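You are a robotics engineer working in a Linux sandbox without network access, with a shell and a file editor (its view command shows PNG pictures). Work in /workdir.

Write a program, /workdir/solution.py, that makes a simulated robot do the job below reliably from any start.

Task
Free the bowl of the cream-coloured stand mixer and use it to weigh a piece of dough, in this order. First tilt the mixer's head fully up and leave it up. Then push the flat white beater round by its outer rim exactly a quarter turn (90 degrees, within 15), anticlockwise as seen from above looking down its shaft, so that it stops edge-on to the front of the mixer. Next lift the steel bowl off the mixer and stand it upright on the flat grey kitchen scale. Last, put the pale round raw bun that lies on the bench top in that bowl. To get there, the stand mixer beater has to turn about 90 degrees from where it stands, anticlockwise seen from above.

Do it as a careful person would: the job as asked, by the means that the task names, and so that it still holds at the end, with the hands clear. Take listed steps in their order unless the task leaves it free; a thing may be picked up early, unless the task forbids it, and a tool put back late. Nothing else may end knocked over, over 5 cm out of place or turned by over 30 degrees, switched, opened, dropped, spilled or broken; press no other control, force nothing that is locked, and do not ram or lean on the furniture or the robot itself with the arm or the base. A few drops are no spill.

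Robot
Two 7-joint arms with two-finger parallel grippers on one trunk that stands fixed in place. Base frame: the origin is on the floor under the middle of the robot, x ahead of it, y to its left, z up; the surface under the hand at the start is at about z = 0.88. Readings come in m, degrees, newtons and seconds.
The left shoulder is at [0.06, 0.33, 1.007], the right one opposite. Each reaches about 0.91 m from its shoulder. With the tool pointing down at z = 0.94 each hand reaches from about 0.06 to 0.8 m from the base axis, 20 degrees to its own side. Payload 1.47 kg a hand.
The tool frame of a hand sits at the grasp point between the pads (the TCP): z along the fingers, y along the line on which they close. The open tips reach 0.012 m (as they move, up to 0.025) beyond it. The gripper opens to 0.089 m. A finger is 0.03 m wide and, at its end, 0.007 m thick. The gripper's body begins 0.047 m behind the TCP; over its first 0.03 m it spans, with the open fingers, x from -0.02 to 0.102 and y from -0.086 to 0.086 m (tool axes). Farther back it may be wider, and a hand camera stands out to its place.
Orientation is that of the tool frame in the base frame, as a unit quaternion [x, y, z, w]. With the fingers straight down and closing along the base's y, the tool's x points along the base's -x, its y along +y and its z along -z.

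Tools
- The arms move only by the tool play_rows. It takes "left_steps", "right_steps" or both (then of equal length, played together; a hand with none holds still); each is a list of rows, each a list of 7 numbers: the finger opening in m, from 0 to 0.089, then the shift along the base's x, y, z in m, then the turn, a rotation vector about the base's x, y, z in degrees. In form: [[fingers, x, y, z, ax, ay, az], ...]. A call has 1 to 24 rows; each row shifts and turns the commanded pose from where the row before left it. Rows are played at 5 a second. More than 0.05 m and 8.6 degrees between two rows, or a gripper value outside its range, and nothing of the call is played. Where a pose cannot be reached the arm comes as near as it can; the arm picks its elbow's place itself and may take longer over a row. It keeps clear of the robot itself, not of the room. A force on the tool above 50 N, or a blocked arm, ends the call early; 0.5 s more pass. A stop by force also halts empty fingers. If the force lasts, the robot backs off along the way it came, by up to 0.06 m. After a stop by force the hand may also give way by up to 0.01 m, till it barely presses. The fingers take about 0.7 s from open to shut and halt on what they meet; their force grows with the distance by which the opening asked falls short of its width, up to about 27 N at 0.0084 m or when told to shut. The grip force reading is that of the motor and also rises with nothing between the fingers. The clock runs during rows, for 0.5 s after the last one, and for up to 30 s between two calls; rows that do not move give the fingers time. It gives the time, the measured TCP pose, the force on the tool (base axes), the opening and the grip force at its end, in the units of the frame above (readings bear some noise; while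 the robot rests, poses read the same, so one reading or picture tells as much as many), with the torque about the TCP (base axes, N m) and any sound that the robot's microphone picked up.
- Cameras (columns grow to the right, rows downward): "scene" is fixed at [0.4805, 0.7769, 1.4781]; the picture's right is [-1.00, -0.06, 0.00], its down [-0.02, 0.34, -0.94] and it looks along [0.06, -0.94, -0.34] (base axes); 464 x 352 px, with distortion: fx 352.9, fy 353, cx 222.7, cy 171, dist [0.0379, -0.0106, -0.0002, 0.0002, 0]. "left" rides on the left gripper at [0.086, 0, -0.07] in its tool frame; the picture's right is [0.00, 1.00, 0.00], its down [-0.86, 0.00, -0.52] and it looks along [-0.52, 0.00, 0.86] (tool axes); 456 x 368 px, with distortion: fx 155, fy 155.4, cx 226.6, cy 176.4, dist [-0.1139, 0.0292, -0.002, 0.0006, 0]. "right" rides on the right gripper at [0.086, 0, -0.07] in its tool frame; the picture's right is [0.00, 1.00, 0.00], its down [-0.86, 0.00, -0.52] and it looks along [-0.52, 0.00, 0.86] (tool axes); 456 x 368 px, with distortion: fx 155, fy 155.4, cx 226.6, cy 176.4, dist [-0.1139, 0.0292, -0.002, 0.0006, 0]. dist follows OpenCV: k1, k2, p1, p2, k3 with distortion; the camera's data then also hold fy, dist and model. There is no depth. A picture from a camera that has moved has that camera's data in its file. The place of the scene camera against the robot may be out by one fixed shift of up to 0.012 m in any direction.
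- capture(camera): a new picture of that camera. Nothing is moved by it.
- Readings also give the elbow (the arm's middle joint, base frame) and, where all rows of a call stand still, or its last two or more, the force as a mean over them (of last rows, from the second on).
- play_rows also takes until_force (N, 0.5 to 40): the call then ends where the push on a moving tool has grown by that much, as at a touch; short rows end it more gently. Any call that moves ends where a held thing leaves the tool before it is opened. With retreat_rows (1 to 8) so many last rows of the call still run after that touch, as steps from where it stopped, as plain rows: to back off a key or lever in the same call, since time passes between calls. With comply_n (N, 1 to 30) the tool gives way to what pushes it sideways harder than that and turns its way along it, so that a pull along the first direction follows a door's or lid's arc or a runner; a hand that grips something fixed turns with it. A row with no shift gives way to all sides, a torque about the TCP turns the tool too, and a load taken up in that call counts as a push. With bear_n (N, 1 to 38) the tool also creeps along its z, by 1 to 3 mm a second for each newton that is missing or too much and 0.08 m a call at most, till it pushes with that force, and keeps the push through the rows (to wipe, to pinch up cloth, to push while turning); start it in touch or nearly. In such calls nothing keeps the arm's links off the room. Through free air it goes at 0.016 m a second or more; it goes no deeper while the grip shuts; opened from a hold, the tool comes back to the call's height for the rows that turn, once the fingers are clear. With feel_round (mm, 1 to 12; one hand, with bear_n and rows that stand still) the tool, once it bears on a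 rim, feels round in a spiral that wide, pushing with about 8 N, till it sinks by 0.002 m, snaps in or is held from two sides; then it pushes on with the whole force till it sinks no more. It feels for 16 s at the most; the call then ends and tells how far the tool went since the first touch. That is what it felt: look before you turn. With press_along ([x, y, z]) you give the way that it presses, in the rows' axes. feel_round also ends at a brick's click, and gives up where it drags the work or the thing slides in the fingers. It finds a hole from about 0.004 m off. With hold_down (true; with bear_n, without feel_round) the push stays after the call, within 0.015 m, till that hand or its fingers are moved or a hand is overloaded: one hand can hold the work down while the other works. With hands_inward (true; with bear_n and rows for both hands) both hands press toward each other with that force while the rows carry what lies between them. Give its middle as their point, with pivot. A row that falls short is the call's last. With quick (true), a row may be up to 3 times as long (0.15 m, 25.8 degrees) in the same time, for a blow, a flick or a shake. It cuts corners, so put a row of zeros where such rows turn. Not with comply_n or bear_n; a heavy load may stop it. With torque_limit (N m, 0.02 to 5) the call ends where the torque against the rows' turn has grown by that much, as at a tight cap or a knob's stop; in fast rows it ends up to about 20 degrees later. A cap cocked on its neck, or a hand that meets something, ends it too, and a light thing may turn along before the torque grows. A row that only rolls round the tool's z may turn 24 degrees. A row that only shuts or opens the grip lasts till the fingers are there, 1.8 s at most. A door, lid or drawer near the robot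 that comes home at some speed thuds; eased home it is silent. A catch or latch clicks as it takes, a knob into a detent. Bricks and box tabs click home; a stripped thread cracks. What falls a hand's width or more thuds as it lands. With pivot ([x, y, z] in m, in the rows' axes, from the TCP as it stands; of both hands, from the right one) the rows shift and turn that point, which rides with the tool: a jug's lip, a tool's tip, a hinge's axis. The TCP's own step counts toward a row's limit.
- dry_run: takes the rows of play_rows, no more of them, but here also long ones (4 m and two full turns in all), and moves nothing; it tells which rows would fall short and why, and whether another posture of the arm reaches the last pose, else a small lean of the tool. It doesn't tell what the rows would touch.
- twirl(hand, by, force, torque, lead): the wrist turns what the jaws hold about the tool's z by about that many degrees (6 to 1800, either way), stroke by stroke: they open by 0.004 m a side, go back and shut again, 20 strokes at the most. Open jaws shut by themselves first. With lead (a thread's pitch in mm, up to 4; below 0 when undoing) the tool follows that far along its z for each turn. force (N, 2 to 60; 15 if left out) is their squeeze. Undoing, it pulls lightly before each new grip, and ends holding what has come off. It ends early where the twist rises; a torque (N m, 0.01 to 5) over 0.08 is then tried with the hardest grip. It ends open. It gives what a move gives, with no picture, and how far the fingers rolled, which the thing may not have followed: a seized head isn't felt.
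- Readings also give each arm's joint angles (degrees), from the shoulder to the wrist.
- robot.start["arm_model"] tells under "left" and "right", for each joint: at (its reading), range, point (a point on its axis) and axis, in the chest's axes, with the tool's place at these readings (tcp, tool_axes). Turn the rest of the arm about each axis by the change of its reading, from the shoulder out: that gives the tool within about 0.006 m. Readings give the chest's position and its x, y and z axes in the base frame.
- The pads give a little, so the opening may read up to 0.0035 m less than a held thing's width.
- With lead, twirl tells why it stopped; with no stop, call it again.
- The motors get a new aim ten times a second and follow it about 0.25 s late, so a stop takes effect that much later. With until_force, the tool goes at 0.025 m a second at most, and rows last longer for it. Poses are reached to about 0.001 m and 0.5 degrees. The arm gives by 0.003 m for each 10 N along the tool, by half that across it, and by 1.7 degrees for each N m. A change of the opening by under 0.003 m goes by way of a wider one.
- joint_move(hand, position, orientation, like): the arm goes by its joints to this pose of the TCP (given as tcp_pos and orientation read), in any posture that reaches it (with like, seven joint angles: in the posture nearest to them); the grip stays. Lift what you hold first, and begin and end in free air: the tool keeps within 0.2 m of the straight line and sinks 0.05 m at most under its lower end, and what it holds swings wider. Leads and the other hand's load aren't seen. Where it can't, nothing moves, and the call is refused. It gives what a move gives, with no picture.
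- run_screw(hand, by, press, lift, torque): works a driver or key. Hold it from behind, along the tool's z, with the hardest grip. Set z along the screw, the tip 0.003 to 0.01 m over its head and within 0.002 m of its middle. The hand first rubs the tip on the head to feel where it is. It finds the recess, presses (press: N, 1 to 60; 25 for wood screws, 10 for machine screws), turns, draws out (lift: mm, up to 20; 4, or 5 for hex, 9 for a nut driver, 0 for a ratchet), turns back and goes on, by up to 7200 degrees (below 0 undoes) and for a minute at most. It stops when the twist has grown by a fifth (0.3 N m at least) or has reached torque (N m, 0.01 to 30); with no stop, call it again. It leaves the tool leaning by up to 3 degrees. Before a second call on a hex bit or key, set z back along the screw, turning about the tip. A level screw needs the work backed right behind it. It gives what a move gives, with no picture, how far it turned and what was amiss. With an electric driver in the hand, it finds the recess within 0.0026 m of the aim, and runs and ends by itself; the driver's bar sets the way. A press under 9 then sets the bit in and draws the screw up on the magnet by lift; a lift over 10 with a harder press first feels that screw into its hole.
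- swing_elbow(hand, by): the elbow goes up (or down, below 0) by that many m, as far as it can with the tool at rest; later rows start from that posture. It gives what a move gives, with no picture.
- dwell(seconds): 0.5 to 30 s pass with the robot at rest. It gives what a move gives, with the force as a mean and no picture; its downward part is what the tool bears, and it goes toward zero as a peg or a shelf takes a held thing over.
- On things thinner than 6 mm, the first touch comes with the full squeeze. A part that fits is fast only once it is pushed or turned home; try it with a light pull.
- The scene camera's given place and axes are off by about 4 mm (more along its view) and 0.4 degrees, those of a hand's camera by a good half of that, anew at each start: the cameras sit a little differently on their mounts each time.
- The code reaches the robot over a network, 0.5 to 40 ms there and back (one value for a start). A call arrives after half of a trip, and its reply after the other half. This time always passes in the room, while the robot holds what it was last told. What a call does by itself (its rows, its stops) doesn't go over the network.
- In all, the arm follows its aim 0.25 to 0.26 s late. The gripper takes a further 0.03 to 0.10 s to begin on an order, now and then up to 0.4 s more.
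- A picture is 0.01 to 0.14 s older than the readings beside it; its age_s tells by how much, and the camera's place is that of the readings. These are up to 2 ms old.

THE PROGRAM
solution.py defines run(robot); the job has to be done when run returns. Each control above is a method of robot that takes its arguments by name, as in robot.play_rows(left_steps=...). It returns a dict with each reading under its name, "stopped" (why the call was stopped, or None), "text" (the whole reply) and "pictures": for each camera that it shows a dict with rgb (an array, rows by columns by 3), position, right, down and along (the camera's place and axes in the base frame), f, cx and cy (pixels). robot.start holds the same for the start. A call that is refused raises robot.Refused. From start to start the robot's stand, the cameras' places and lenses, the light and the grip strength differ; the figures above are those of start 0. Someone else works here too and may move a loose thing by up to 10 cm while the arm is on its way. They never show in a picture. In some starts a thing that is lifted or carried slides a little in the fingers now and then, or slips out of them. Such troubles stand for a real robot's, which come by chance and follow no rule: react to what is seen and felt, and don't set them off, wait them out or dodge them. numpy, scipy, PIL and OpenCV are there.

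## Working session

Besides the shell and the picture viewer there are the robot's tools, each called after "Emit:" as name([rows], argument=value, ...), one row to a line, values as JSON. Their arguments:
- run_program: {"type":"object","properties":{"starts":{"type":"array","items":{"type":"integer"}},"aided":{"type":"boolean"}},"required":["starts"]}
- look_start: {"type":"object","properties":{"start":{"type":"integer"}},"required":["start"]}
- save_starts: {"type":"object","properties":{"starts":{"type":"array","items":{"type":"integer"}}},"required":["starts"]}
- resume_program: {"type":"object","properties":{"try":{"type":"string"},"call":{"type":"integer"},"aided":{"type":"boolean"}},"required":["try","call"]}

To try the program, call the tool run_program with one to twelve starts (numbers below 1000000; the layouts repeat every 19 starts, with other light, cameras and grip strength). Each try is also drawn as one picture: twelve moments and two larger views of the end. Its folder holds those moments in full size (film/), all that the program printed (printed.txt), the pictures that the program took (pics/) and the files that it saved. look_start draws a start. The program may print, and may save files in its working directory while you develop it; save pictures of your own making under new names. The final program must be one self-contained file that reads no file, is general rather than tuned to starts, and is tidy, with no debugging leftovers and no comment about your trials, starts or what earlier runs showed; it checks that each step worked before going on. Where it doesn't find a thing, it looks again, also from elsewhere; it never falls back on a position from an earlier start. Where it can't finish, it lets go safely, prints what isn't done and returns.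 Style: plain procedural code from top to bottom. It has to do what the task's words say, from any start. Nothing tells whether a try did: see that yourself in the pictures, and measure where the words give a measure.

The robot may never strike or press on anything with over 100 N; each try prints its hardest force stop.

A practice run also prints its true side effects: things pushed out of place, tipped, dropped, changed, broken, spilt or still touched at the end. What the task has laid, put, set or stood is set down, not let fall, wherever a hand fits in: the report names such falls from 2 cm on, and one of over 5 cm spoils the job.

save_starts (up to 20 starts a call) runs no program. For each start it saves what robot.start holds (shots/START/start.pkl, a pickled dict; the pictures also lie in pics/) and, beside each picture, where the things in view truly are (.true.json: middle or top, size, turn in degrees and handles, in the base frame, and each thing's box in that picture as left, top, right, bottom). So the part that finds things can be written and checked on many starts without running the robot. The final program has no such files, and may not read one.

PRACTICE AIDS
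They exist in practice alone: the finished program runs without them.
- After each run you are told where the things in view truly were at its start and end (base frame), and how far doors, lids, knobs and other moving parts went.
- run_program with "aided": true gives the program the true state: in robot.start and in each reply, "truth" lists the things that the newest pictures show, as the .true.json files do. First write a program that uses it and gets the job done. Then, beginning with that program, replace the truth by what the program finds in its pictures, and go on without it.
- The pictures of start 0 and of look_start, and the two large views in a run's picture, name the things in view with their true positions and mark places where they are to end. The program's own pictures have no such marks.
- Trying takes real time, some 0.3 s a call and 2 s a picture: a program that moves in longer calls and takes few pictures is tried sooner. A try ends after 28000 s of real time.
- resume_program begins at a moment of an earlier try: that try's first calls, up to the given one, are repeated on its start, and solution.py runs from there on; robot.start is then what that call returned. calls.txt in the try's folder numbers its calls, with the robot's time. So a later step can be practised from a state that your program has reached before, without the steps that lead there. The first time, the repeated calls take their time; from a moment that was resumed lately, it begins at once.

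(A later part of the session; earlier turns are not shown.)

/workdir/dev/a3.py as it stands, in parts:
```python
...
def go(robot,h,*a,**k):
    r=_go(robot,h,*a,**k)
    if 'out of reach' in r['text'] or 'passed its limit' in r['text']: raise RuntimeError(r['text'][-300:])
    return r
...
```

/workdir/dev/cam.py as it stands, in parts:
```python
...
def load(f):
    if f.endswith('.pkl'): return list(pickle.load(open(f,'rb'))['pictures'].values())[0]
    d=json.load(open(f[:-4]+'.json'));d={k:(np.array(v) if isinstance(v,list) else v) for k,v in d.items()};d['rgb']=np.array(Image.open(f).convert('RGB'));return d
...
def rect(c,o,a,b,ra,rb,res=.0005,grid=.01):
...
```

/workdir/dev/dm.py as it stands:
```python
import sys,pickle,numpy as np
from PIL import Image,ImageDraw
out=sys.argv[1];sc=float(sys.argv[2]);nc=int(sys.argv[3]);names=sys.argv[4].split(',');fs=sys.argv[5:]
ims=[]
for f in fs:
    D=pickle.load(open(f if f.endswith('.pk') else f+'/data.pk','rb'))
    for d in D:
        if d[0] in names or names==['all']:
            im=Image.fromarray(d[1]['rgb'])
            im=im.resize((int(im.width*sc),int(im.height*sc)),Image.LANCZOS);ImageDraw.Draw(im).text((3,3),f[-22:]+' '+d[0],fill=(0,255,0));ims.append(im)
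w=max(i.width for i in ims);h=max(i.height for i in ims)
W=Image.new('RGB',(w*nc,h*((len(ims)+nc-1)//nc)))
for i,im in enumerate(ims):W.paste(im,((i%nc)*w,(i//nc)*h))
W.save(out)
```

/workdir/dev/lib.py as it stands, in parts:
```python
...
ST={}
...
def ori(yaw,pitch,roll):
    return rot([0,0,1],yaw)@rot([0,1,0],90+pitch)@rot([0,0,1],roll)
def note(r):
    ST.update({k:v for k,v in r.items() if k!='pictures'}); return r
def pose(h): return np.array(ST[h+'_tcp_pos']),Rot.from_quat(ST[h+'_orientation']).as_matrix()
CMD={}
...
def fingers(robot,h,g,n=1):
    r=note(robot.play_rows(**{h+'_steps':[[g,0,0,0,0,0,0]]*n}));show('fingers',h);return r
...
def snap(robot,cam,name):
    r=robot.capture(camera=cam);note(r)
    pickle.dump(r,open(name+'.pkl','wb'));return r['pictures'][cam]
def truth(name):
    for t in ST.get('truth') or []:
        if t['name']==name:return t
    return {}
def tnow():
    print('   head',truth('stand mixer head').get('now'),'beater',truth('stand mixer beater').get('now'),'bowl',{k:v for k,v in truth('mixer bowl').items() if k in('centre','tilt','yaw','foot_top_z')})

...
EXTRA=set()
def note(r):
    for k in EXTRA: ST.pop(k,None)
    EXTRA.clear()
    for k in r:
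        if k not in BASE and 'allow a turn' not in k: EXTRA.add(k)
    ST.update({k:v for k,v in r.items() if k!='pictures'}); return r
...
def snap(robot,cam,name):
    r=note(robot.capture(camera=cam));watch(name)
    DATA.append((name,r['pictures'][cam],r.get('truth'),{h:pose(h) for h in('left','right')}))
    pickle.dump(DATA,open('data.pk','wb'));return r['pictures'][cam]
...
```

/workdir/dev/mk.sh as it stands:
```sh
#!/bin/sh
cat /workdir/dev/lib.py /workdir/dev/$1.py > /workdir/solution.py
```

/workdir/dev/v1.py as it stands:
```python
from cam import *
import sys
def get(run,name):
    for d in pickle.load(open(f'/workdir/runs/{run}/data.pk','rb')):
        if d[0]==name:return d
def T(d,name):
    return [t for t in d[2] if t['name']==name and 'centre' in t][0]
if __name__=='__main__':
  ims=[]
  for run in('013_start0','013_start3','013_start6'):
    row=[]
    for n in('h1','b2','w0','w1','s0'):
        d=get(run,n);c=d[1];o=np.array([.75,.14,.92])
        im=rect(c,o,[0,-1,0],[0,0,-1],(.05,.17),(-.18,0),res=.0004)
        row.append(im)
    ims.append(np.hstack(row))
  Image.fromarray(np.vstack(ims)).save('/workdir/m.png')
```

View /workdir/m.png

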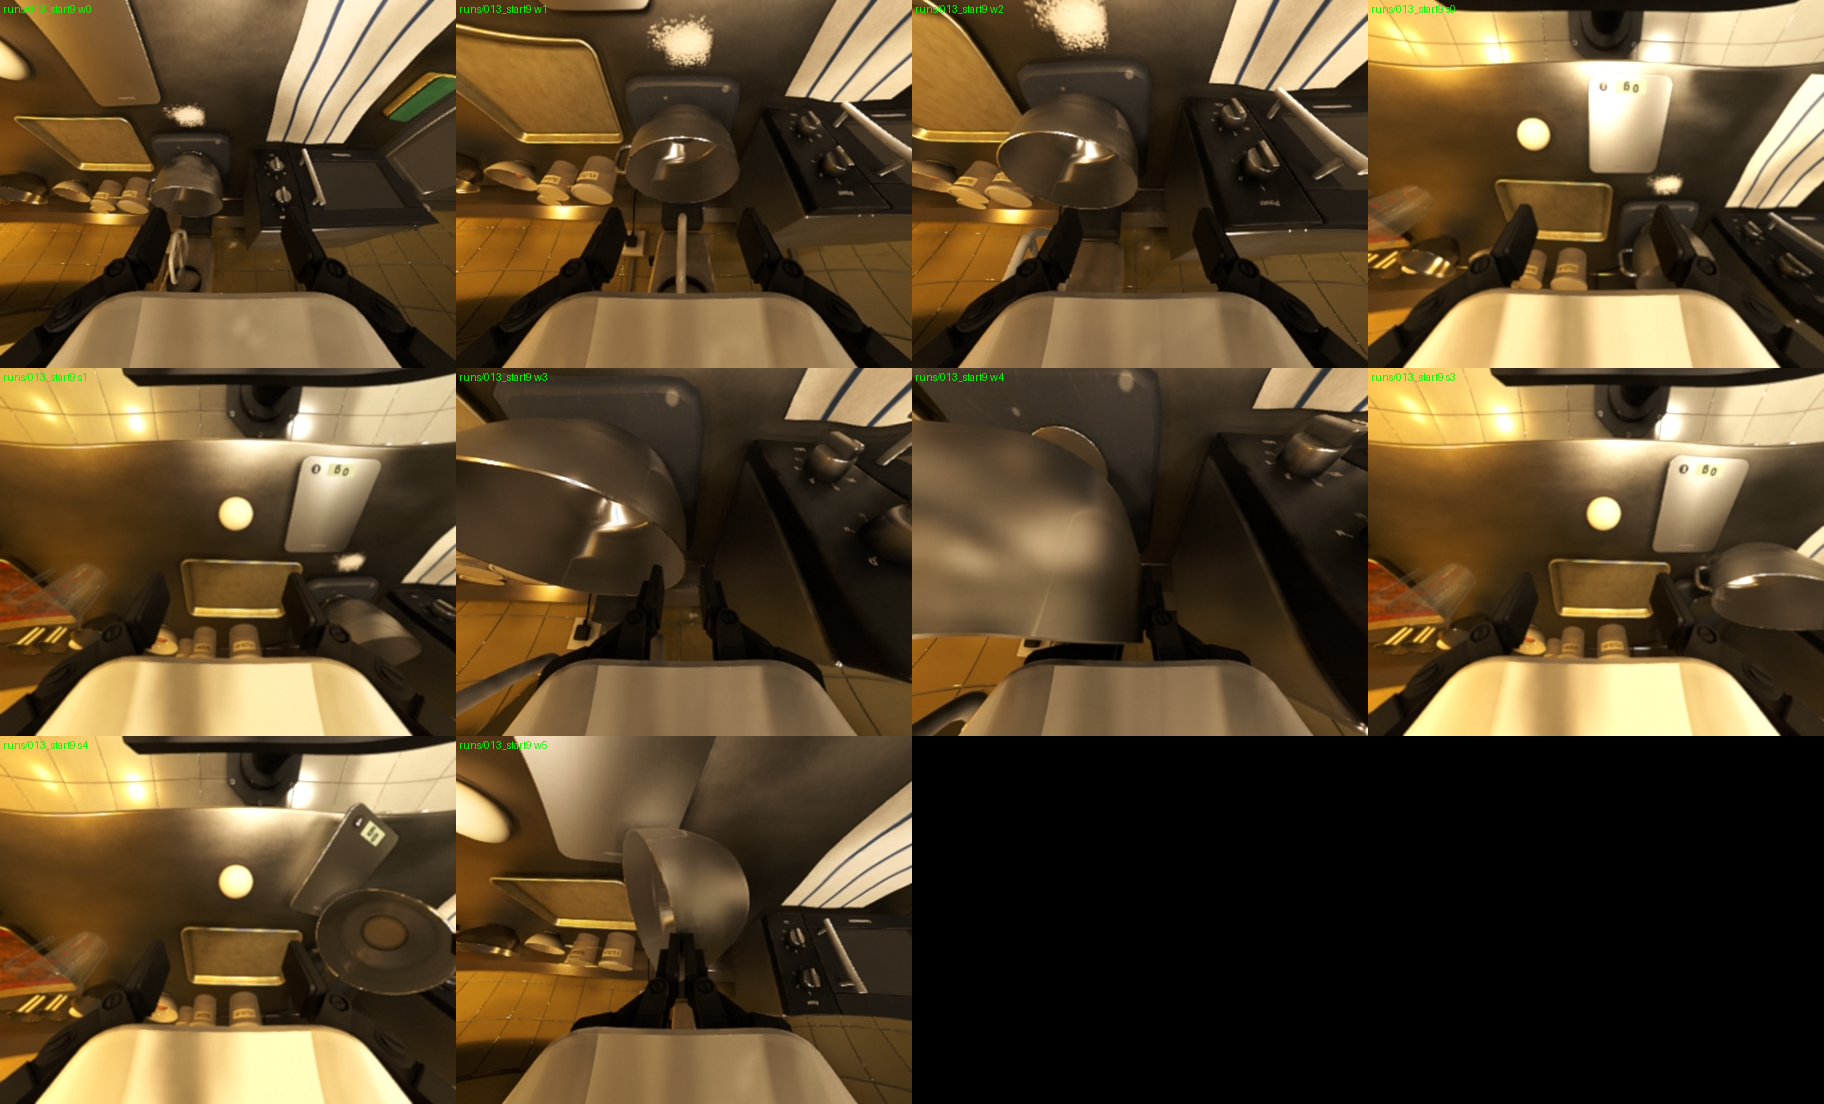

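```bash
cd /workdir; cat > dev/t6.py <<'EOF'
import builtins
def print(*a): builtins.print(*a)
def show(tag,h):
    p,R=pose(h)
    print(tag,h[0],'t',ST['time'],'p',p.round(3),'F',ST.get(h+'_mean force',ST[h+'_ft_force']),'T',ST[h+'_torque'],'op',ST[h+'_opening'],ST[h+'_gripper_force'],'q',np.round(ST[h+'_joint angles']).astype(int).tolist(),ST['stopped'] or '','SHORT' if 'out of reach' in ST['text'] else '')
def both(robot,d,step,gl,gr,rest=3,tag='both',**kw):
    d=np.array(d,float);n=max(1,int(np.ceil(np.linalg.norm(d)/step)))
    rl=[[gl,*map(float,d/n),0,0,0]]*n+[[gl,0,0,0,0,0,0]]*rest
    rr=[[gr,*map(float,d/n),0,0,0]]*n+[[gr,0,0,0,0,0,0]]*rest
    r=note(robot.play_rows(left_steps=rl,right_steps=rr,**kw));CMD.clear();show(tag,'left');show(tag,'right');print('    ',{k:v for k,v in truth('mixer bowl').items() if k in('centre','tilt','yaw')},[k for k in EXTRA if 'mean' not in k])
def run(robot):
    note(robot.start);L='left';Rr='right'
    snap(robot,L,'w2')
    B=[t for t in ST['truth'] if t['name']=='mixer bowl' and 'centre' in t][0]
    c=np.array(B['centre'])+[0,.018,0];c[2]=1.071
    R2=ori(25,30,0);hb=c+[0,-.13,-.053];u=R2[:,2]
    go(robot,Rr,[(hb-.16*u+[0,0,.03],R2)],.089);snap(robot,Rr,'k0')
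    go(robot,Rr,[(hb-.06*u,R2)],.03);snap(robot,Rr,'k1')
    go(robot,Rr,[(hb-.006*u,R2)],.03,step=.01,until_force=4);snap(robot,Rr,'k2')
    R=ori(0,65,0);g=c+[0,.096,-.025]
    go(robot,L,[(g+[-.015,0,.06],R)],.03)
    go(robot,L,[(g,R)],.03,step=.015,until_force=5)
    both(robot,[0,0,0],1,0,0,tag='shut');snap(robot,Rr,'k3')
    both(robot,[0,0,.03],.005,0,0,tag='lift')
    t=np.array([.458,.01,0]);
    both(robot,[-.1,0,0],.015,0,0,tag='out')
    d=t-c+[.1,0,0];d[2]=0
    both(robot,d/2,.015,0,0,tag='over')
    both(robot,d/2,.015,0,0,tag='over');snap(robot,Rr,'k4');snap(robot,L,'k5');snap(robot,'scene','k6')
    both(robot,[0,0,-.06],.003,0,0,tag='down',until_force=5)
    both(robot,[0,0,0],1,.03,.03,tag='open')
    go(robot,Rr,[(pose(Rr)[0]-.08*u,R2)],.03,step=.02)
    go(robot,L,[(pose(L)[0]+[-.02,0,.08],R)],.03,step=.02);snap(robot,Rr,'k7');tnow()
EOF
sh dev/mk.sh t6; for s in 9 7 2; do grep -n "" runs/013_start$s/calls.txt | sed -n '50,66p' | tr '\n' ';'; echo; done
```

```text
50:50 75.0 s joint_move;51:51 75.0 s capture;52:52 76.9 s play_rows;53:53 77.0 s capture;54:54 78.5 s play_rows;55:55 78.5 s capture;56:56 81.0 s play_rows;57:57 81.1 s capture;58:58 82.8 s play_rows;59:59 82.8 s capture;60:60 84.2 s play_rows;61:61 84.2 s capture;62:62 87.4 s play_rows;63:63 88.6 s play_rows;64:64 89.5 s play_rows;65:65 92.4 s play_rows;66:66 92.5 s capture;
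50:50 72.6 s capture;51:51 75.1 s play_rows;52:52 75.1 s capture;53:53 76.8 s play_rows;54:54 76.8 s capture;55:55 78.3 s play_rows;56:56 78.3 s capture;57:57 81.5 s play_rows;58:58 82.6 s play_rows;59:59 83.5 s play_rows;60:60 86.5 s play_rows;61:61 86.5 s capture;62:62 89.8 s play_rows;63:63 89.8 s capture;64:64 93.6 s play_rows;65:65 93.6 s capture;66:66 93.6 s capture;
50:50 71.3 s play_rows;51:51 71.3 s capture;52:52 73.0 s play_rows;53:53 73.0 s capture;54:54 74.9 s play_rows;55:55 74.9 s capture;56:56 78.1 s play_rows;57:57 79.0 s play_rows;58:58 79.9 s play_rows;59:59 82.8 s play_rows;60:60 82.8 s capture;61:61 86.2 s play_rows;62:62 86.2 s capture;63:63 89.9 s play_rows;64:64 89.9 s capture;65:65 89.9 s capture;66:66 91.3 s play_rows;
```

Emit:
resume_program(try="runs/013_start9", call=59, aided=true)

```text
start 9: the program ran to its end; ended at 114 s after 23 calls; force stops 0; side effects: none; picture: runs/014_start9/film.png
truly, at the start (base frame, m): stand mixer head middle [0.831, 0.14, 1.166], turned to -0.0 degrees (shut 0.0, open 50.0); stand mixer beater middle [0.75, 0.14, 1.011], turned to 0.0 degrees (shut 0.0, open 180.0); mixer bowl middle [0.75, 0.122, 0.996], turned -90.0 degrees; kitchen scale pan top [0.458, 0.01, 0.898], turned -90.0 degrees; raw bun middle [0.45, -0.2, 0.904]; microwave power dial middle [0.695, 0.392, 1.074], turned to 180.0 degrees (shut 0.0, open 180.0); tea towel middle [0.511, 0.51, 0.881], its own corners [[0.327, 0.649, 0.881], [0.325, 0.386, 0.881], [0.687, 0.377, 0.881], [0.69, 0.64, 0.881]], 100% lying open; kitchen scale tare button middle [0.354, -0.045, 0.899], slid to -0.0 (shut 0.0, open 0.002); kitchen cleaner bottle trigger middle [0.366, 0.758, 1.105], turned to -0.0 degrees (shut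 0.0, open 20.0)
truly, at the end (base frame, m): stand mixer head middle [0.916, 0.14, 1.242], turned to 49.9 degrees (shut 0.0, open 50.0); stand mixer beater middle [0.746, 0.14, 1.204], turned to 91.6 degrees (shut 0.0, open 180.0); mixer bowl middle [0.5, -0.067, 0.973], turned -139.0 degrees; kitchen scale pan top [0.458, 0.01, 0.898], turned -90.0 degrees; raw bun middle [0.45, -0.2, 0.904]; kitchen scale tare button middle [0.354, -0.045, 0.899], slid to -0.0 (shut 0.0, open 0.002); kitchen scale middle [0.44, 0.01, 0.889], turned -90.0 degrees; small baking tray middle [0.696, -0.184, 0.893], turned -91.0 degrees; microwave power dial middle [0.695, 0.392, 1.074], turned to 180.0 degrees (shut 0.0, open 180.0); microwave timer dial middle [0.695, 0.392, 0.977], turned to 0.0 degrees (shut 0.0, open 300.0)
truly, parts that move: stand mixer head turns from 0 (shut) to 50 (open) degrees: -0 at the start, -0 to 50 on the way, 49.9 at the end; stand mixer beater turns from 0 (shut) to 180 (open) degrees: 0 at the start, 0 to 91.6 on the way, 91.6 at the end; microwave power dial turns from 0 (shut) to 180 (open) degrees: 180 at the start, 180 to 180 on the way, 180 at the end; kitchen scale tare button slides from 0 (shut) to 2 (open) mm: -0 at the start, -0 to -0 on the way, -0 at the end; kitchen cleaner bottle trigger turns from 0 (shut) to 20 (open) degrees: -0 at the start, -0 to -0 on the way, -0 at the end; microwave timer dial turns from 0 (shut) to 300 (open) degrees: 0 at the start, 0 to 0 on the way, 0 at the end; microwave door turns from 0 (shut) to 100 (open) degrees: 0 at the start, 0 to 0 on the way, 0 at the end; stand mixer speed dial turns from 0 (shut) to 120 (open) degrees: 0 at the start, 0 to 0 on the way, 0 at the end
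pose is now the measured one 
over r t 103.7 p [ 0.551 -0.058  1.051] F [-1.27, 0.82, -1.19] T [-0.12, 0.05, 0.09] op 0.0094 27.5 q [147, 12, -126, 141, -31, -17, -144] stopped in row 10 (left hand): the held thing left the tool; the commanded pose is now the measured one 
     {'centre': [0.58, 0.029, 0.98], 'yaw': -112.0, 'tilt': 33} ['stopped in row 10 (left hand)']
over l t 106.5 p [0.463 0.109 1.078] F [-0.03, 0.1, -0.13] T [-0.01, 0.01, -0.02] op 0.0 22.9 q [98, -34, -49, 123, -48, 70, -116]  
over r t 106.5 p [ 0.456 -0.122  1.053] F [-0.19, -0.42, 2.17] T [0.14, -0.28, -0.01] op 0.0094 27.9 q [157, 34, -151, 154, -76, -29, -103]  
     {'centre': [0.528, -0.055, 0.989], 'yaw': -138.0, 'tilt': 22} []
      MOVED k4 106.5 mixer bowl [0.75, 0.122, 0.996] -> [0.528, -0.055, 0.989] -138.0 22
      MOVED k4 106.5 mixer bowl top [0.75, 0.14, 0.926] -> [0.517, -0.054, 0.918] -138.0 None
      MOVED k4 106.5 small baking tray [0.695, -0.18, 0.893] -> [0.696, -0.184, 0.893] -91.0 0
down l t 107.7 p [0.463 0.11  1.074] F [0.4, -0.9, -0.4] T [0.01, 0.0, 0.03] op 0.0 22.4 q [98, -34, -49, 124, -48, 69, -115] stopped in row 3 (right hand): the force on the tool changed by as much as was asked; the commanded pose now lies on the row's line, as far along as the tool got 
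down r t 107.7 p [ 0.456 -0.123  1.051] F [-1.4, -1.7, -1.8] T [-0.14, 0.24, 0.05] op 0.0094 28.5 q [155, 34, -150, 153, -79, -30, -100] stopped in row 3 (right hand): the force on the tool changed by as much as was asked; the commanded pose now lies on the row's line, as far along as the tool got 
     {'centre': [0.528, -0.054, 0.988], 'yaw': -137.0, 'tilt': 21} ['stopped in row 3 (right hand)']
open l t 110.5 p [0.463 0.11  1.074] F [0.05, 0.22, 0.03] T [-0.04, -0.01, 0.02] op 0.0301 0.1 q [98, -34, -49, 124, -48, 69, -115]  
open r t 110.5 p [ 0.456 -0.123  1.051] F [-0.98, -0.65, 0.81] T [0.06, -0.02, 0.03] op 0.0301 0.0 q [155, 34, -150, 152, -79, -30, -100]  
     {'centre': [0.523, -0.053, 0.987], 'yaw': -139.0, 'tilt': 18} []
go r t 112.3 p [ 0.393 -0.15   1.093] F [-0.6, 0.0, -0.3] T [-0.01, 0.02, 0.02] op 0.0301 0.1 q [145, 53, -154, 151, -100, -49, -77]  
go l t 114.0 p [0.442 0.109 1.154] F [-0.7, 0.0, 0.0] T [-0.01, 0.01, 0.01] op 0.0301 0.1 q [98, -34, -42, 113, -44, 81, -118]  
      MOVED k7 114.0 mixer bowl [0.528, -0.055, 0.989] -> [0.5, -0.067, 0.973] -139.0 0
   head 49.9 beater 91.6 bowl {'centre': [0.5, -0.067, 0.973], 'yaw': -139.0, 'tilt': 0, 'foot_top_z': [0.898, 1.048]}
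```

```bash
cd /workdir; cut -c1-250 runs/014_start9/printed.txt | head -30; python dev/dm.py m.png 1 4 all runs/014_start9
```

```text
go r t 85.4 p [ 0.624 -0.047  1.127] F [0.0, -0.2, -0.7] T [0.01, -0.03, -0.04] op 0.089 0.0 q [66, -1, -42, 122, -23, -1, -158]  
go r t 87.0 p [ 0.702 -0.014  1.046] F [1.0, -0.6, 0.5] T [0.03, -0.02, 0.03] op 0.0298 0.1 q [31, 21, -6, 109, -2, -10, -176]  
go r t 90.0 p [0.745 0.008 1.02 ] F [-0.1, 0.9, -0.2] T [0.02, -0.03, -0.02] op 0.0298 0.2 q [29, 31, -4, 98, -3, -9, -175]  
go l t 91.5 p [0.736 0.235 1.107] F [0.3, 0.5, -0.5] T [0.05, -0.02, 0.0] op 0.0299 0.1 q [145, -44, -103, 70, -56, 75, -147]  
go l t 94.7 p [0.751 0.236 1.045] F [-0.1, 0.0, 0.1] T [0.01, -0.02, 0.03] op 0.0299 0.0 q [144, -48, -105, 75, -60, 68, -144]  
shut l t 96.5 p [0.75  0.234 1.045] F [-1.69, -1.21, 0.15] T [-0.01, 0.1, -0.68] op 0.0066 27.8 q [144, -48, -105, 75, -60, 68, -146]  
shut r t 96.5 p [0.747 0.007 1.023] F [2.61, 0.73, 1.76] T [0.2, 0.13, 0.02] op 0.0106 27.9 q [29, 31, -3, 97, -3, -8, -175]  
     {'centre': [0.75, 0.12, 0.996], 'yaw': -89.0, 'tilt': 0} []
lift l t 98.8 p [0.751 0.235 1.072] F [-3.47, -1.02, -4.91] T [0.03, 0.14, -0.78] op 0.0066 28.1 q [146, -47, -104, 71, -58, 72, -148]  
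lift r t 98.8 p [0.747 0.007 1.049] F [3.19, 1.2, -0.99] T [0.31, -0.05, -0.07] op 0.0106 27.8 q [26, 29, -2, 95, -15, -5, -165]  
     {'centre': [0.75, 0.12, 1.022], 'yaw': -89.0, 'tilt': 0} []
out l t 101.4 p [0.651 0.235 1.075] F [-2.55, -0.89, -2.1] T [-0.32, 0.05, -0.59] op 0.0066 27.3 q [118, -36, -87, 99, -51, 64, -141]  
out r t 101.4 p [0.646 0.008 1.049] F [2.39, 1.0, -3.88] T [0.07, 0.06, 0.03] op 0.0106 27.5 q [60, 16, -34, 118, -14, -12, -158]  
     {'centre': [0.65, 0.12, 1.02], 'yaw': -91.0, 'tilt': 1} []
over l t 103.7 p [0.559 0.173 1.078] F [-1.12, -0.54, 0.48] T [-0.01, 0.01, -0.03] op 0.0 22.2 q [104, -32, -67, 114, -49, 65, -129] stopped in row 10 (left hand): the held thing left the tool; the commanded pose is now the measured one 
over r t 103.7 p [ 0.551 -0.058  1.051] F [-1.27, 0.82, -1.19] T [-0.12, 0.05, 0.09] op 0.0094 27.5 q [147, 12, -126, 141, -31, -17, -144] stopped in row 10 (left hand): the held thing left the tool; the commanded pose is now the measured one 
     {'centre': [0.58, 0.029, 0.98], 'yaw': -112.0, 'tilt': 33} ['stopped in row 10 (left hand)']
over l t 106.5 p [0.463 0.109 1.078] F [-0.03, 0.1, -0.13] T [-0.01, 0.01, -0.02] op 0.0 22.9 q [98, -34, -49, 123, -48, 70, -116]  
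over r t 106.5 p [ 0.456 -0.122  1.053] F [-0.19, -0.42, 2.17] T [0.14, -0.28, -0.01] op 0.0094 27.9 q [157, 34, -151, 154, -76, -29, -103]  
     {'centre': [0.528, -0.055, 0.989], 'yaw': -138.0, 'tilt': 22} []
      MOVED k4 106.5 mixer bowl [0.75, 0.122, 0.996] -> [0.528, -0.055, 0.989] -138.0 22
      MOVED k4 106.5 mixer bowl top [0.75, 0.14, 0.926] -> [0.517, -0.054, 0.918] -138.0 None
      MOVED k4 106.5 small baking tray [0.695, -0.18, 0.893] -> [0.696, -0.184, 0.893] -91.0 0
down l t 107.7 p [0.463 0.11  1.074] F [0.4, -0.9, -0.4] T [0.01, 0.0, 0.03] op 0.0 22.4 q [98, -34, -49, 124, -48, 69, -115] stopped in row 3 (right hand): the force on the tool changed by as much as was asked; the commanded pose now lies on the row
down r t 107.7 p [ 0.456 -0.123  1.051] F [-1.4, -1.7, -1.8] T [-0.14, 0.24, 0.05] op 0.0094 28.5 q [155, 34, -150, 153, -79, -30, -100] stopped in row 3 (right hand): the force on the tool changed by as much as was asked; the commanded pose now lies
     {'centre': [0.528, -0.054, 0.988], 'yaw': -137.0, 'tilt': 21} ['stopped in row 3 (right hand)']
open l t 110.5 p [0.463 0.11  1.074] F [0.05, 0.22, 0.03] T [-0.04, -0.01, 0.02] op 0.0301 0.1 q [98, -34, -49, 124, -48, 69, -115]  
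open r t 110.5 p [ 0.456 -0.123  1.051] F [-0.98, -0.65, 0.81] T [0.06, -0.02, 0.03] op 0.0301 0.0 q [155, 34, -150, 152, -79, -30, -100]  
     {'centre': [0.523, -0.053, 0.987], 'yaw': -139.0, 'tilt': 18} []
go r t 112.3 p [ 0.393 -0.15   1.093] F [-0.6, 0.0, -0.3] T [-0.01, 0.02, 0.02] op 0.0301 0.1 q [145, 53, -154, 151, -100, -49, -77]  
```

View /workdir/m.png

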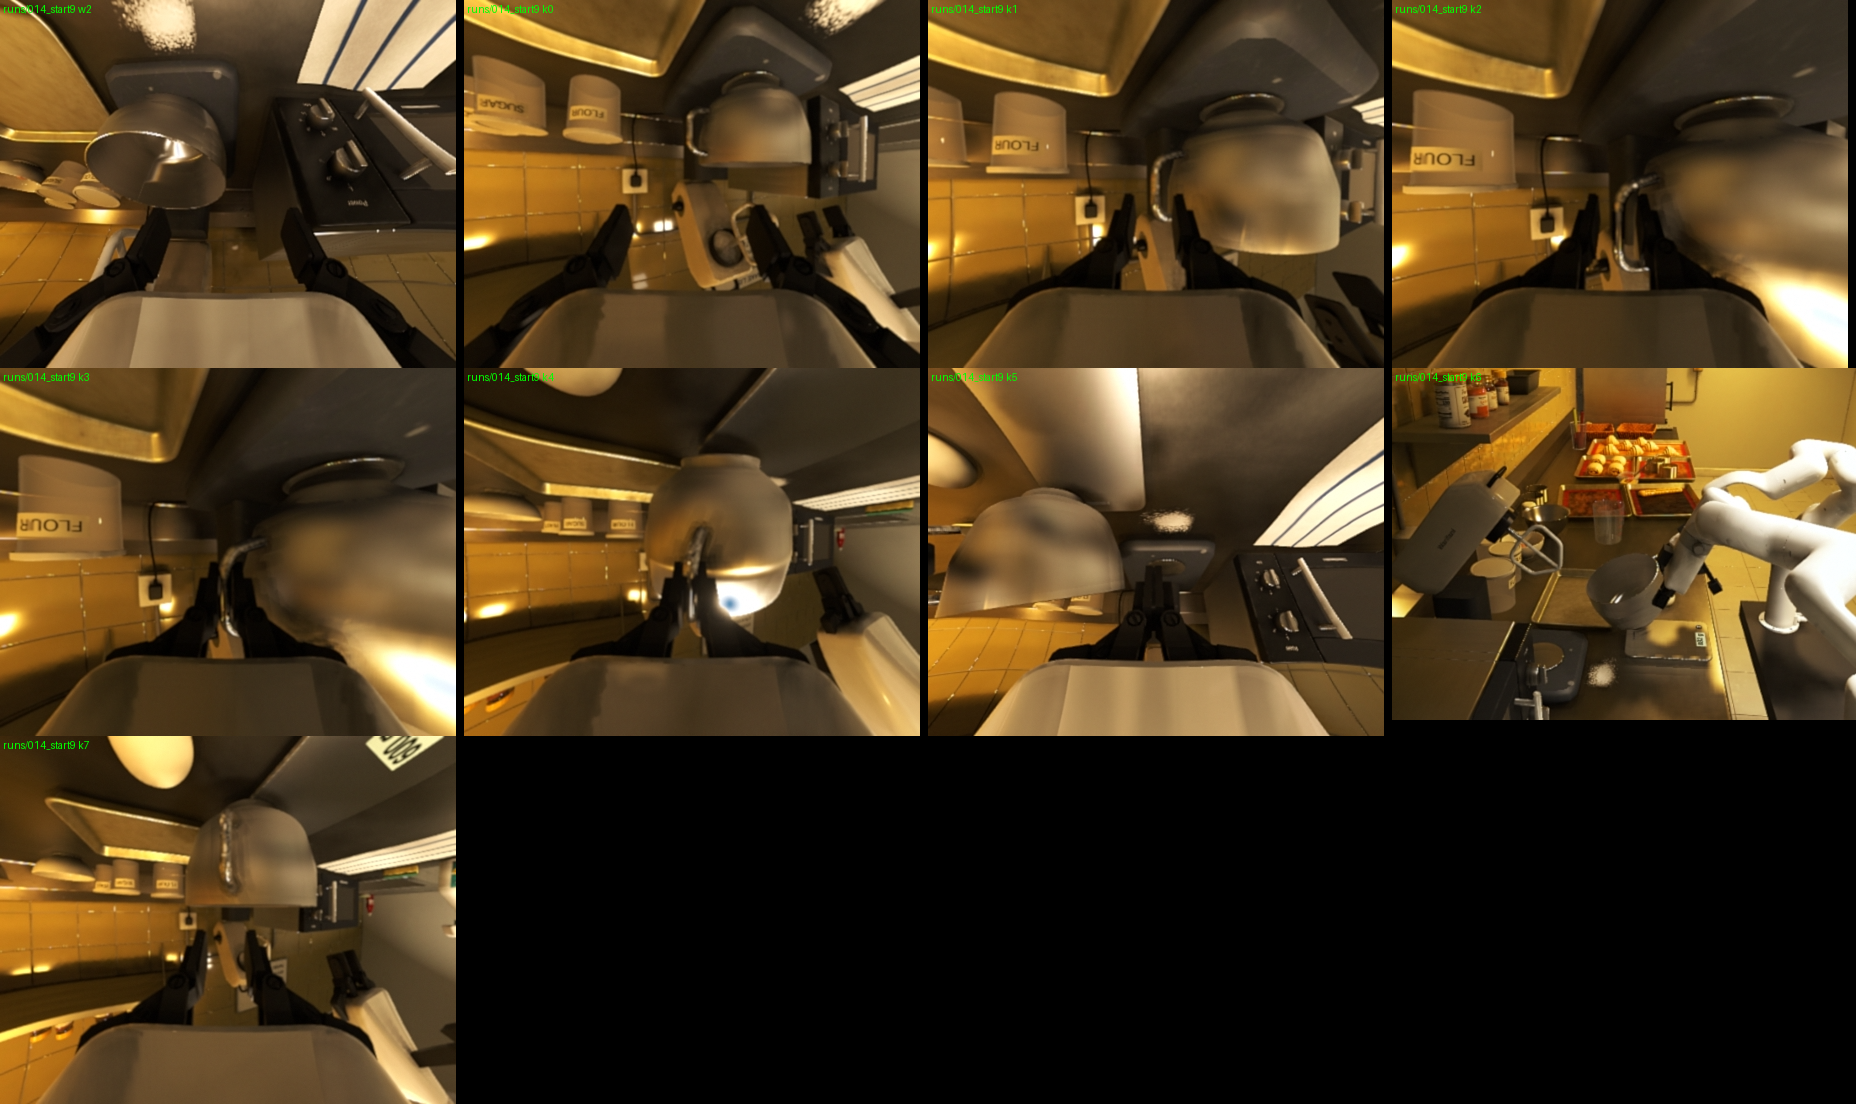

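```bash
cd /workdir/dev; cat > v2.py <<'EOF'
from v1 import *
ims=[]
for run,n in(('014_start9','k5'),('013_start0','w5'),('013_start0','s6'),('013_start3','w0')):
    c=get(run,n)[1]
    ims.append(rect(c,[.75,.14,.92],[0,-1,0],[-1,0,0],(-.15,.15),(-.12,.16),res=.0007))
row2=[]
for run,n in(('014_start9','k0'),('014_start9','k1'),('014_start9','k7'),('013_start0','w4')):
    c=get(run,n)[1];o=np.array([.75,.14,.92]) if n!='k7' else np.array([.5+.018*np.cos(np.radians(41)),-.067+.018*np.sin(np.radians(41)),.898])
    d=o-c['position'];d[2]=0;d/=np.linalg.norm(d)
    row2.append(rect(c,o,[d[1],-d[0],0],[0,0,-1],(-.15,.15),(-.2,.08),res=.0007))
Image.fromarray(np.vstack([np.hstack(ims),np.hstack(row2)])).save('/workdir/m.png')
EOF
python v2.py; python - <<'EOF'
import json,glob
for f in sorted(glob.glob('/workdir/shots/0/pics/*.true.json'))+sorted(glob.glob('/workdir/shots/1/pics/*scene.true.json')):
    for t in json.load(open(f)):
        if t['name'] in('stand mixer','kitchen scale','mixer bowl','raw bun'):print(f[-25:],{k:v for k,v in t.items() if k!='box'})
EOF
```

```text
Traceback (most recent call last):
  File "<stdin>", line 4, in <module>
TypeError: string indices must be integers, not 'str'
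```

View /workdir/m.png

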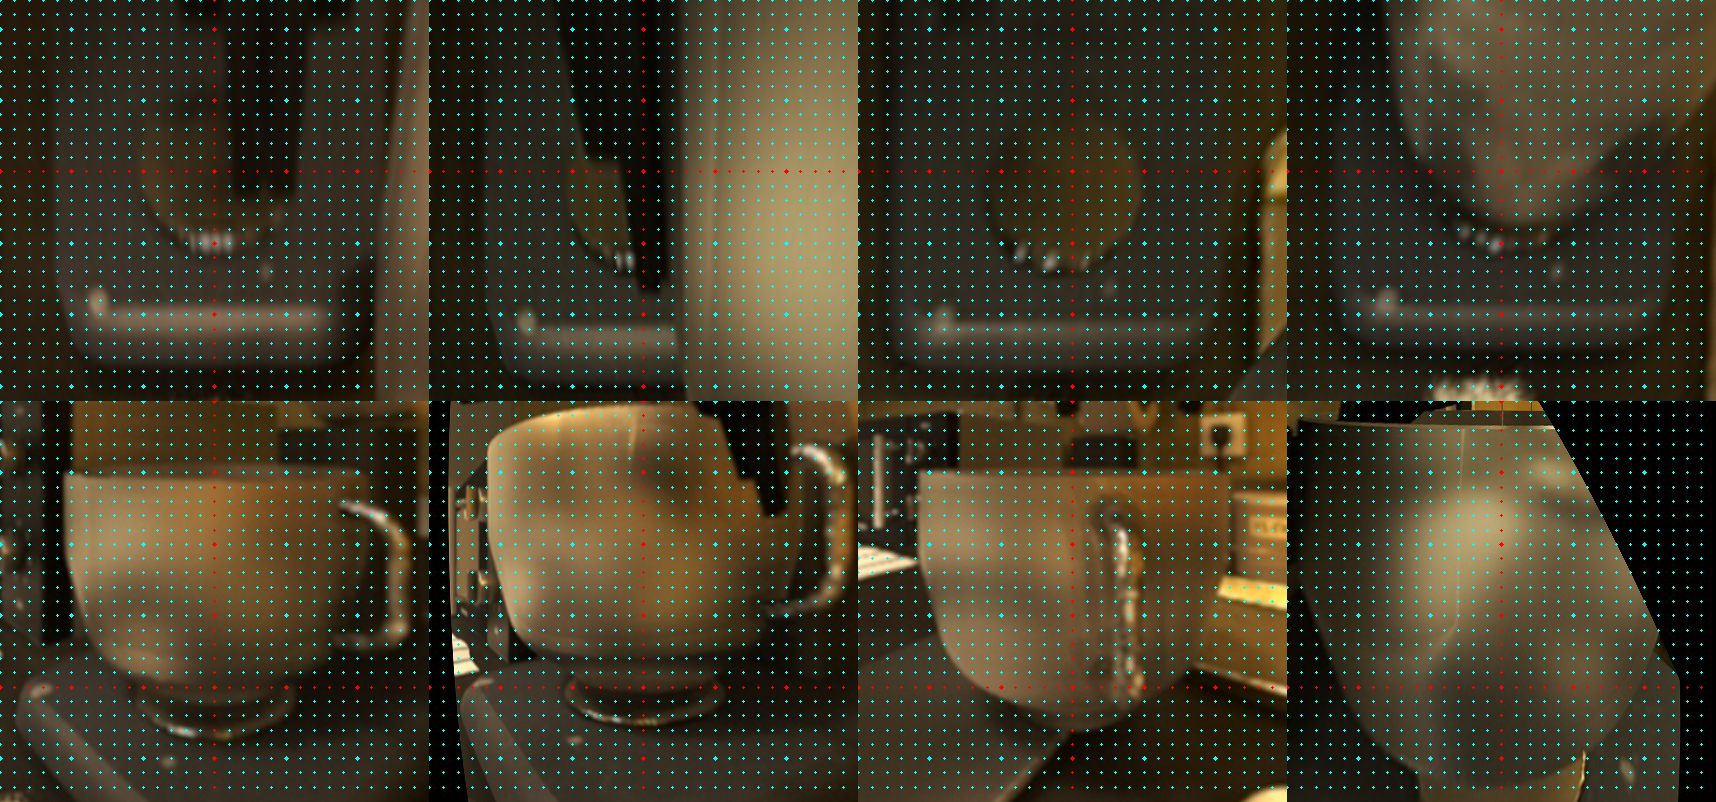

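```bash
cd /workdir; cat > dev/t7.py <<'EOF'
import builtins
def print(*a): builtins.print(*a)
def show(tag,h):
    p,R=pose(h)
    print(tag,h[0],'t',ST['time'],'p',p.round(3),'F',ST.get(h+'_mean force',ST[h+'_ft_force']),'T',ST[h+'_torque'],'op',ST[h+'_opening'],ST[h+'_gripper_force'],(ST['stopped'] or '')[:70],'SHORT' if 'out of reach' in ST['text'] else '',[v for k,v in truth('mixer bowl').items() if k in('centre','tilt','yaw')],[(k,ST[k]) for k in EXTRA if 'mean' not in k and 'stopped' not in k])
def run(robot):
    note(robot.start);L='left';Rr='right'
    snap(robot,L,'w2')
    B=[t for t in ST['truth'] if t['name']=='mixer bowl' and 'centre' in t][0]
    c=np.array(B['centre'])+[0,.018,0];c[2]=1.071
    R=ori(0,65,0);g=c+[0,.096,-.025]
    go(robot,L,[(g+[-.015,0,.06],R)],.03)
    go(robot,L,[(g,R)],.03,step=.015,until_force=5)
    fingers(robot,L,0);fingers(robot,L,0,2)
    go(robot,L,[(g+[0,0,.014],R)],0,step=.005,rest=2,tag='lift')
    t=np.array([.458+c[0]-.75,.01+c[1]-.14,.898])+[0,.096,.126]
    for w in(g+[-.17,0,.014],g+[-.175,0,-.008],t+[0,0,.014]):
        for k in range(4):
            r=go(robot,L,[(w,R)],0,step=.012,rest=0,tag='carry',until_force=3)
            if not r['stopped']:break
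            for i in range(3):
                note(robot.dwell(seconds=.5));show('dwell',L)
            snap(robot,L,'x%d'%k)
            return
    go(robot,L,[(t-[0,0,.01],R)],0,step=.003,rest=0,tag='down',until_force=6)
EOF
sh dev/mk.sh t7
```

```text
(no output)
```

Emit:
resume_program(try="runs/013_start9", call=59, aided=true)

```text
start 9: the program ran to its end; ended at 110 s after 10 calls; force stops 0; side effects: mixer bowl is still touched; picture: runs/015_start9/film.png
truly, at the start (base frame, m): stand mixer head middle [0.831, 0.14, 1.166], turned to -0.0 degrees (shut 0.0, open 50.0); stand mixer beater middle [0.75, 0.14, 1.011], turned to 0.0 degrees (shut 0.0, open 180.0); mixer bowl middle [0.75, 0.122, 0.996], turned -90.0 degrees; kitchen scale pan top [0.458, 0.01, 0.898], turned -90.0 degrees; raw bun middle [0.45, -0.2, 0.904]; microwave power dial middle [0.695, 0.392, 1.074], turned to 180.0 degrees (shut 0.0, open 180.0); tea towel middle [0.511, 0.51, 0.881], its own corners [[0.327, 0.649, 0.881], [0.325, 0.386, 0.881], [0.687, 0.377, 0.881], [0.69, 0.64, 0.881]], 100% lying open; kitchen scale tare button middle [0.354, -0.045, 0.899], slid to -0.0 (shut 0.0, open 0.002); kitchen cleaner bottle trigger middle [0.366, 0.758, 1.105], turned to -0.0 degrees (shut 0.0, open 20.0)
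truly, at the end (base frame, m): stand mixer head middle [0.916, 0.14, 1.242], turned to 49.9 degrees (shut 0.0, open 50.0); stand mixer beater middle [0.746, 0.14, 1.204], turned to 91.6 degrees (shut 0.0, open 180.0); mixer bowl middle [0.464, -0.008, 0.973], turned -87.0 degrees; raw bun middle [0.45, -0.2, 0.904]; kitchen scale middle [0.44, 0.01, 0.889], turned -90.0 degrees; kitchen scale tare button middle [0.354, -0.045, 0.899], slid to -0.0 (shut 0.0, open 0.002); microwave timer dial middle [0.695, 0.392, 0.977], turned to 0.0 degrees (shut 0.0, open 300.0); microwave power dial middle [0.695, 0.392, 1.074], turned to 180.0 degrees (shut 0.0, open 180.0); small baking tray middle [0.695, -0.18, 0.893], turned -92.0 degrees; stand mixer middle [0.82, 0.14, 0.992], turned -90.0 degrees; tea towel middle [0.511, 0.51, 0.881], its own corners [[0.327, 0.649, 0.881], [0.325, 0.386, 0.881], [0.687, 0.377, 0.881], [0.69, 0.64, 0.881]], 100% lying open
truly, parts that move: stand mixer head turns from 0 (shut) to 50 (open) degrees: -0 at the start, -0 to 49.9 on the way, 49.9 at the end; stand mixer beater turns from 0 (shut) to 180 (open) degrees: 0 at the start, 0 to 91.6 on the way, 91.6 at the end; microwave power dial turns from 0 (shut) to 180 (open) degrees: 180 at the start, 180 to 180 on the way, 180 at the end; kitchen scale tare button slides from 0 (shut) to 2 (open) mm: -0 at the start, -0 to -0 on the way, -0 at the end; kitchen cleaner bottle trigger turns from 0 (shut) to 20 (open) degrees: -0 at the start, -0 to -0 on the way, -0 at the end; microwave timer dial turns from 0 (shut) to 300 (open) degrees: 0 at the start, 0 to 0 on the way, 0 at the end; microwave door turns from 0 (shut) to 100 (open) degrees: 0 at the start, 0 to 0 on the way, 0 at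 the end
go l t 84.2 p [0.735 0.236 1.106] F [-0.5, 0.5, 0.1] T [-0.01, 0.01, 0.0] op 0.0296 0.1   [[0.75, 0.122, 0.996], -90.0, 0] []
go l t 87.4 p [0.751 0.236 1.045] F [-0.8, 0.5, -0.9] T [-0.02, -0.01, -0.01] op 0.0296 0.0   [[0.75, 0.122, 0.996], -90.0, 0] []
fingers l t 88.6 p [0.751 0.236 1.045] F [-0.24, -0.5, 0.3] T [-0.01, 0.07, -0.07] op 0.0069 28.3   [[0.755, 0.121, 0.996], -87.0, 0] []
fingers l t 89.5 p [0.751 0.236 1.045] F [-0.81, -0.82, -0.12] T [0.01, -0.04, -0.11] op 0.0069 28.0   [[0.755, 0.121, 0.996], -87.0, 0] []
lift l t 91.0 p [0.751 0.235 1.06 ] F [0.03, -0.07, -5.82] T [0.62, 0.02, 0.02] op 0.0069 28.0   [[0.755, 0.121, 1.01], -87.0, 0] []
carry l t 98.3 p [0.581 0.236 1.06 ] F [-0.4, 0.8, -6.0] T [0.58, 0.01, 0.0] op 0.0069 28.5   [[0.585, 0.122, 1.01], -87.0, 0] []
carry l t 99.8 p [0.576 0.236 1.039] F [0.3, 0.9, -7.2] T [0.6, 0.05, 0.01] op 0.0069 27.2   [[0.581, 0.122, 0.988], -87.0, 0] []
carry l t 107.5 p [0.461 0.106 1.039] F [0.3, 0.4, -6.6] T [0.64, 0.01, 0.05] op 0.0069 27.8   [[0.465, -0.008, 0.989], -87.0, 0] []
down l t 109.8 p [0.46  0.107 1.022] F [-0.4, -0.9, -4.6] T [0.45, 0.09, 0.01] op 0.0069 28.1 stopped in row 9 (left hand): the force on the tool changed by as much  [[0.464, -0.008, 0.973], -87.0, 0] []
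```

```bash
cd /workdir; sed -e 's/g+\[0,0,.014\],R)\],0,step=.005/g+[0,0,.035],R)],0,step=.005/; s/g+\[-.17,0,.014\]/g+[-.17,0,.035]/' dev/t7.py > dev/t8.py; sh dev/mk.sh t8
```

```text
(no output)
```

Emit:
resume_program(try="runs/013_start9", call=59, aided=true)

```text
start 9: the program ran to its end; ended at 111 s after 10 calls; force stops 0; side effects: mixer bowl is still touched; picture: runs/016_start9/film.png
truly, at the start (base frame, m): stand mixer head middle [0.831, 0.14, 1.166], turned to -0.0 degrees (shut 0.0, open 50.0); stand mixer beater middle [0.75, 0.14, 1.011], turned to 0.0 degrees (shut 0.0, open 180.0); mixer bowl middle [0.75, 0.122, 0.996], turned -90.0 degrees; kitchen scale pan top [0.458, 0.01, 0.898], turned -90.0 degrees; raw bun middle [0.45, -0.2, 0.904]; microwave power dial middle [0.695, 0.392, 1.074], turned to 180.0 degrees (shut 0.0, open 180.0); tea towel middle [0.511, 0.51, 0.881], its own corners [[0.327, 0.649, 0.881], [0.325, 0.386, 0.881], [0.687, 0.377, 0.881], [0.69, 0.64, 0.881]], 100% lying open; kitchen scale tare button middle [0.354, -0.045, 0.899], slid to -0.0 (shut 0.0, open 0.002); kitchen cleaner bottle trigger middle [0.366, 0.758, 1.105], turned to -0.0 degrees (shut 0.0, open 20.0)
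truly, at the end (base frame, m): stand mixer head middle [0.916, 0.14, 1.242], turned to 49.9 degrees (shut 0.0, open 50.0); stand mixer beater middle [0.746, 0.14, 1.204], turned to 91.6 degrees (shut 0.0, open 180.0); mixer bowl middle [0.464, -0.008, 0.973], turned -87.0 degrees; raw bun middle [0.45, -0.2, 0.904]; kitchen scale middle [0.44, 0.01, 0.889], turned -90.0 degrees; kitchen scale tare button middle [0.354, -0.045, 0.899], slid to -0.0 (shut 0.0, open 0.002); microwave timer dial middle [0.695, 0.392, 0.977], turned to 0.0 degrees (shut 0.0, open 300.0); microwave power dial middle [0.695, 0.392, 1.074], turned to 180.0 degrees (shut 0.0, open 180.0); small baking tray middle [0.695, -0.18, 0.893], turned -92.0 degrees; stand mixer middle [0.82, 0.14, 0.992], turned -90.0 degrees; tea towel middle [0.511, 0.51, 0.881], its own corners [[0.327, 0.649, 0.881], [0.325, 0.386, 0.881], [0.687, 0.377, 0.881], [0.69, 0.64, 0.881]], 100% lying open
truly, parts that move: stand mixer head turns from 0 (shut) to 50 (open) degrees: -0 at the start, -0 to 49.9 on the way, 49.9 at the end; stand mixer beater turns from 0 (shut) to 180 (open) degrees: 0 at the start, 0 to 91.6 on the way, 91.6 at the end; microwave power dial turns from 0 (shut) to 180 (open) degrees: 180 at the start, 180 to 180 on the way, 180 at the end; kitchen scale tare button slides from 0 (shut) to 2 (open) mm: -0 at the start, -0 to -0 on the way, -0 at the end; kitchen cleaner bottle trigger turns from 0 (shut) to 20 (open) degrees: -0 at the start, -0 to -0 on the way, -0 at the end; microwave timer dial turns from 0 (shut) to 300 (open) degrees: 0 at the start, 0 to 0 on the way, 0 at the end; microwave door turns from 0 (shut) to 100 (open) degrees: 0 at the start, 0 to 0 on the way, 0 at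 the end
go l t 84.2 p [0.735 0.236 1.106] F [-0.5, 0.5, 0.1] T [-0.01, 0.01, 0.0] op 0.0296 0.1   [[0.75, 0.122, 0.996], -90.0, 0] []
go l t 87.4 p [0.751 0.236 1.045] F [-0.8, 0.5, -0.9] T [-0.02, -0.01, -0.01] op 0.0296 0.0   [[0.75, 0.122, 0.996], -90.0, 0] []
fingers l t 88.6 p [0.751 0.236 1.045] F [-0.24, -0.5, 0.3] T [-0.01, 0.07, -0.07] op 0.0069 28.3   [[0.755, 0.121, 0.996], -87.0, 0] []
fingers l t 89.5 p [0.751 0.236 1.045] F [-0.81, -0.82, -0.12] T [0.01, -0.04, -0.11] op 0.0069 28.0   [[0.755, 0.121, 0.996], -87.0, 0] []
lift l t 91.8 p [0.752 0.236 1.081] F [0.06, 0.01, -5.83] T [0.63, 0.02, 0.02] op 0.0069 28.0   [[0.756, 0.122, 1.031], -87.0, 0] []
carry l t 99.3 p [0.581 0.236 1.082] F [-0.5, 0.6, -5.9] T [0.57, 0.01, -0.01] op 0.0069 28.5   [[0.585, 0.122, 1.031], -87.0, 0] []
carry l t 101.5 p [0.576 0.236 1.039] F [0.0, 0.8, -5.5] T [0.51, 0.02, -0.01] op 0.0069 27.7   [[0.58, 0.122, 0.99], -87.0, 0] []
carry l t 109.1 p [0.46  0.106 1.039] F [-0.1, 0.2, -6.4] T [0.63, 0.01, 0.03] op 0.0069 27.8   [[0.464, -0.008, 0.989], -87.0, 0] []
down l t 111.5 p [0.46  0.106 1.022] F [-0.2, -0.9, -4.9] T [0.49, 0.05, 0.02] op 0.0069 28.1 stopped in row 9 (left hand): the force on the tool changed by as much  [[0.464, -0.008, 0.973], -87.0, 0] []
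```

```bash
cd /workdir; python dev/dm.py m.png 1 4 m1,h0,h1,h2 runs/013_start0 runs/013_start4 runs/013_start11
```

```text
(no output)
```

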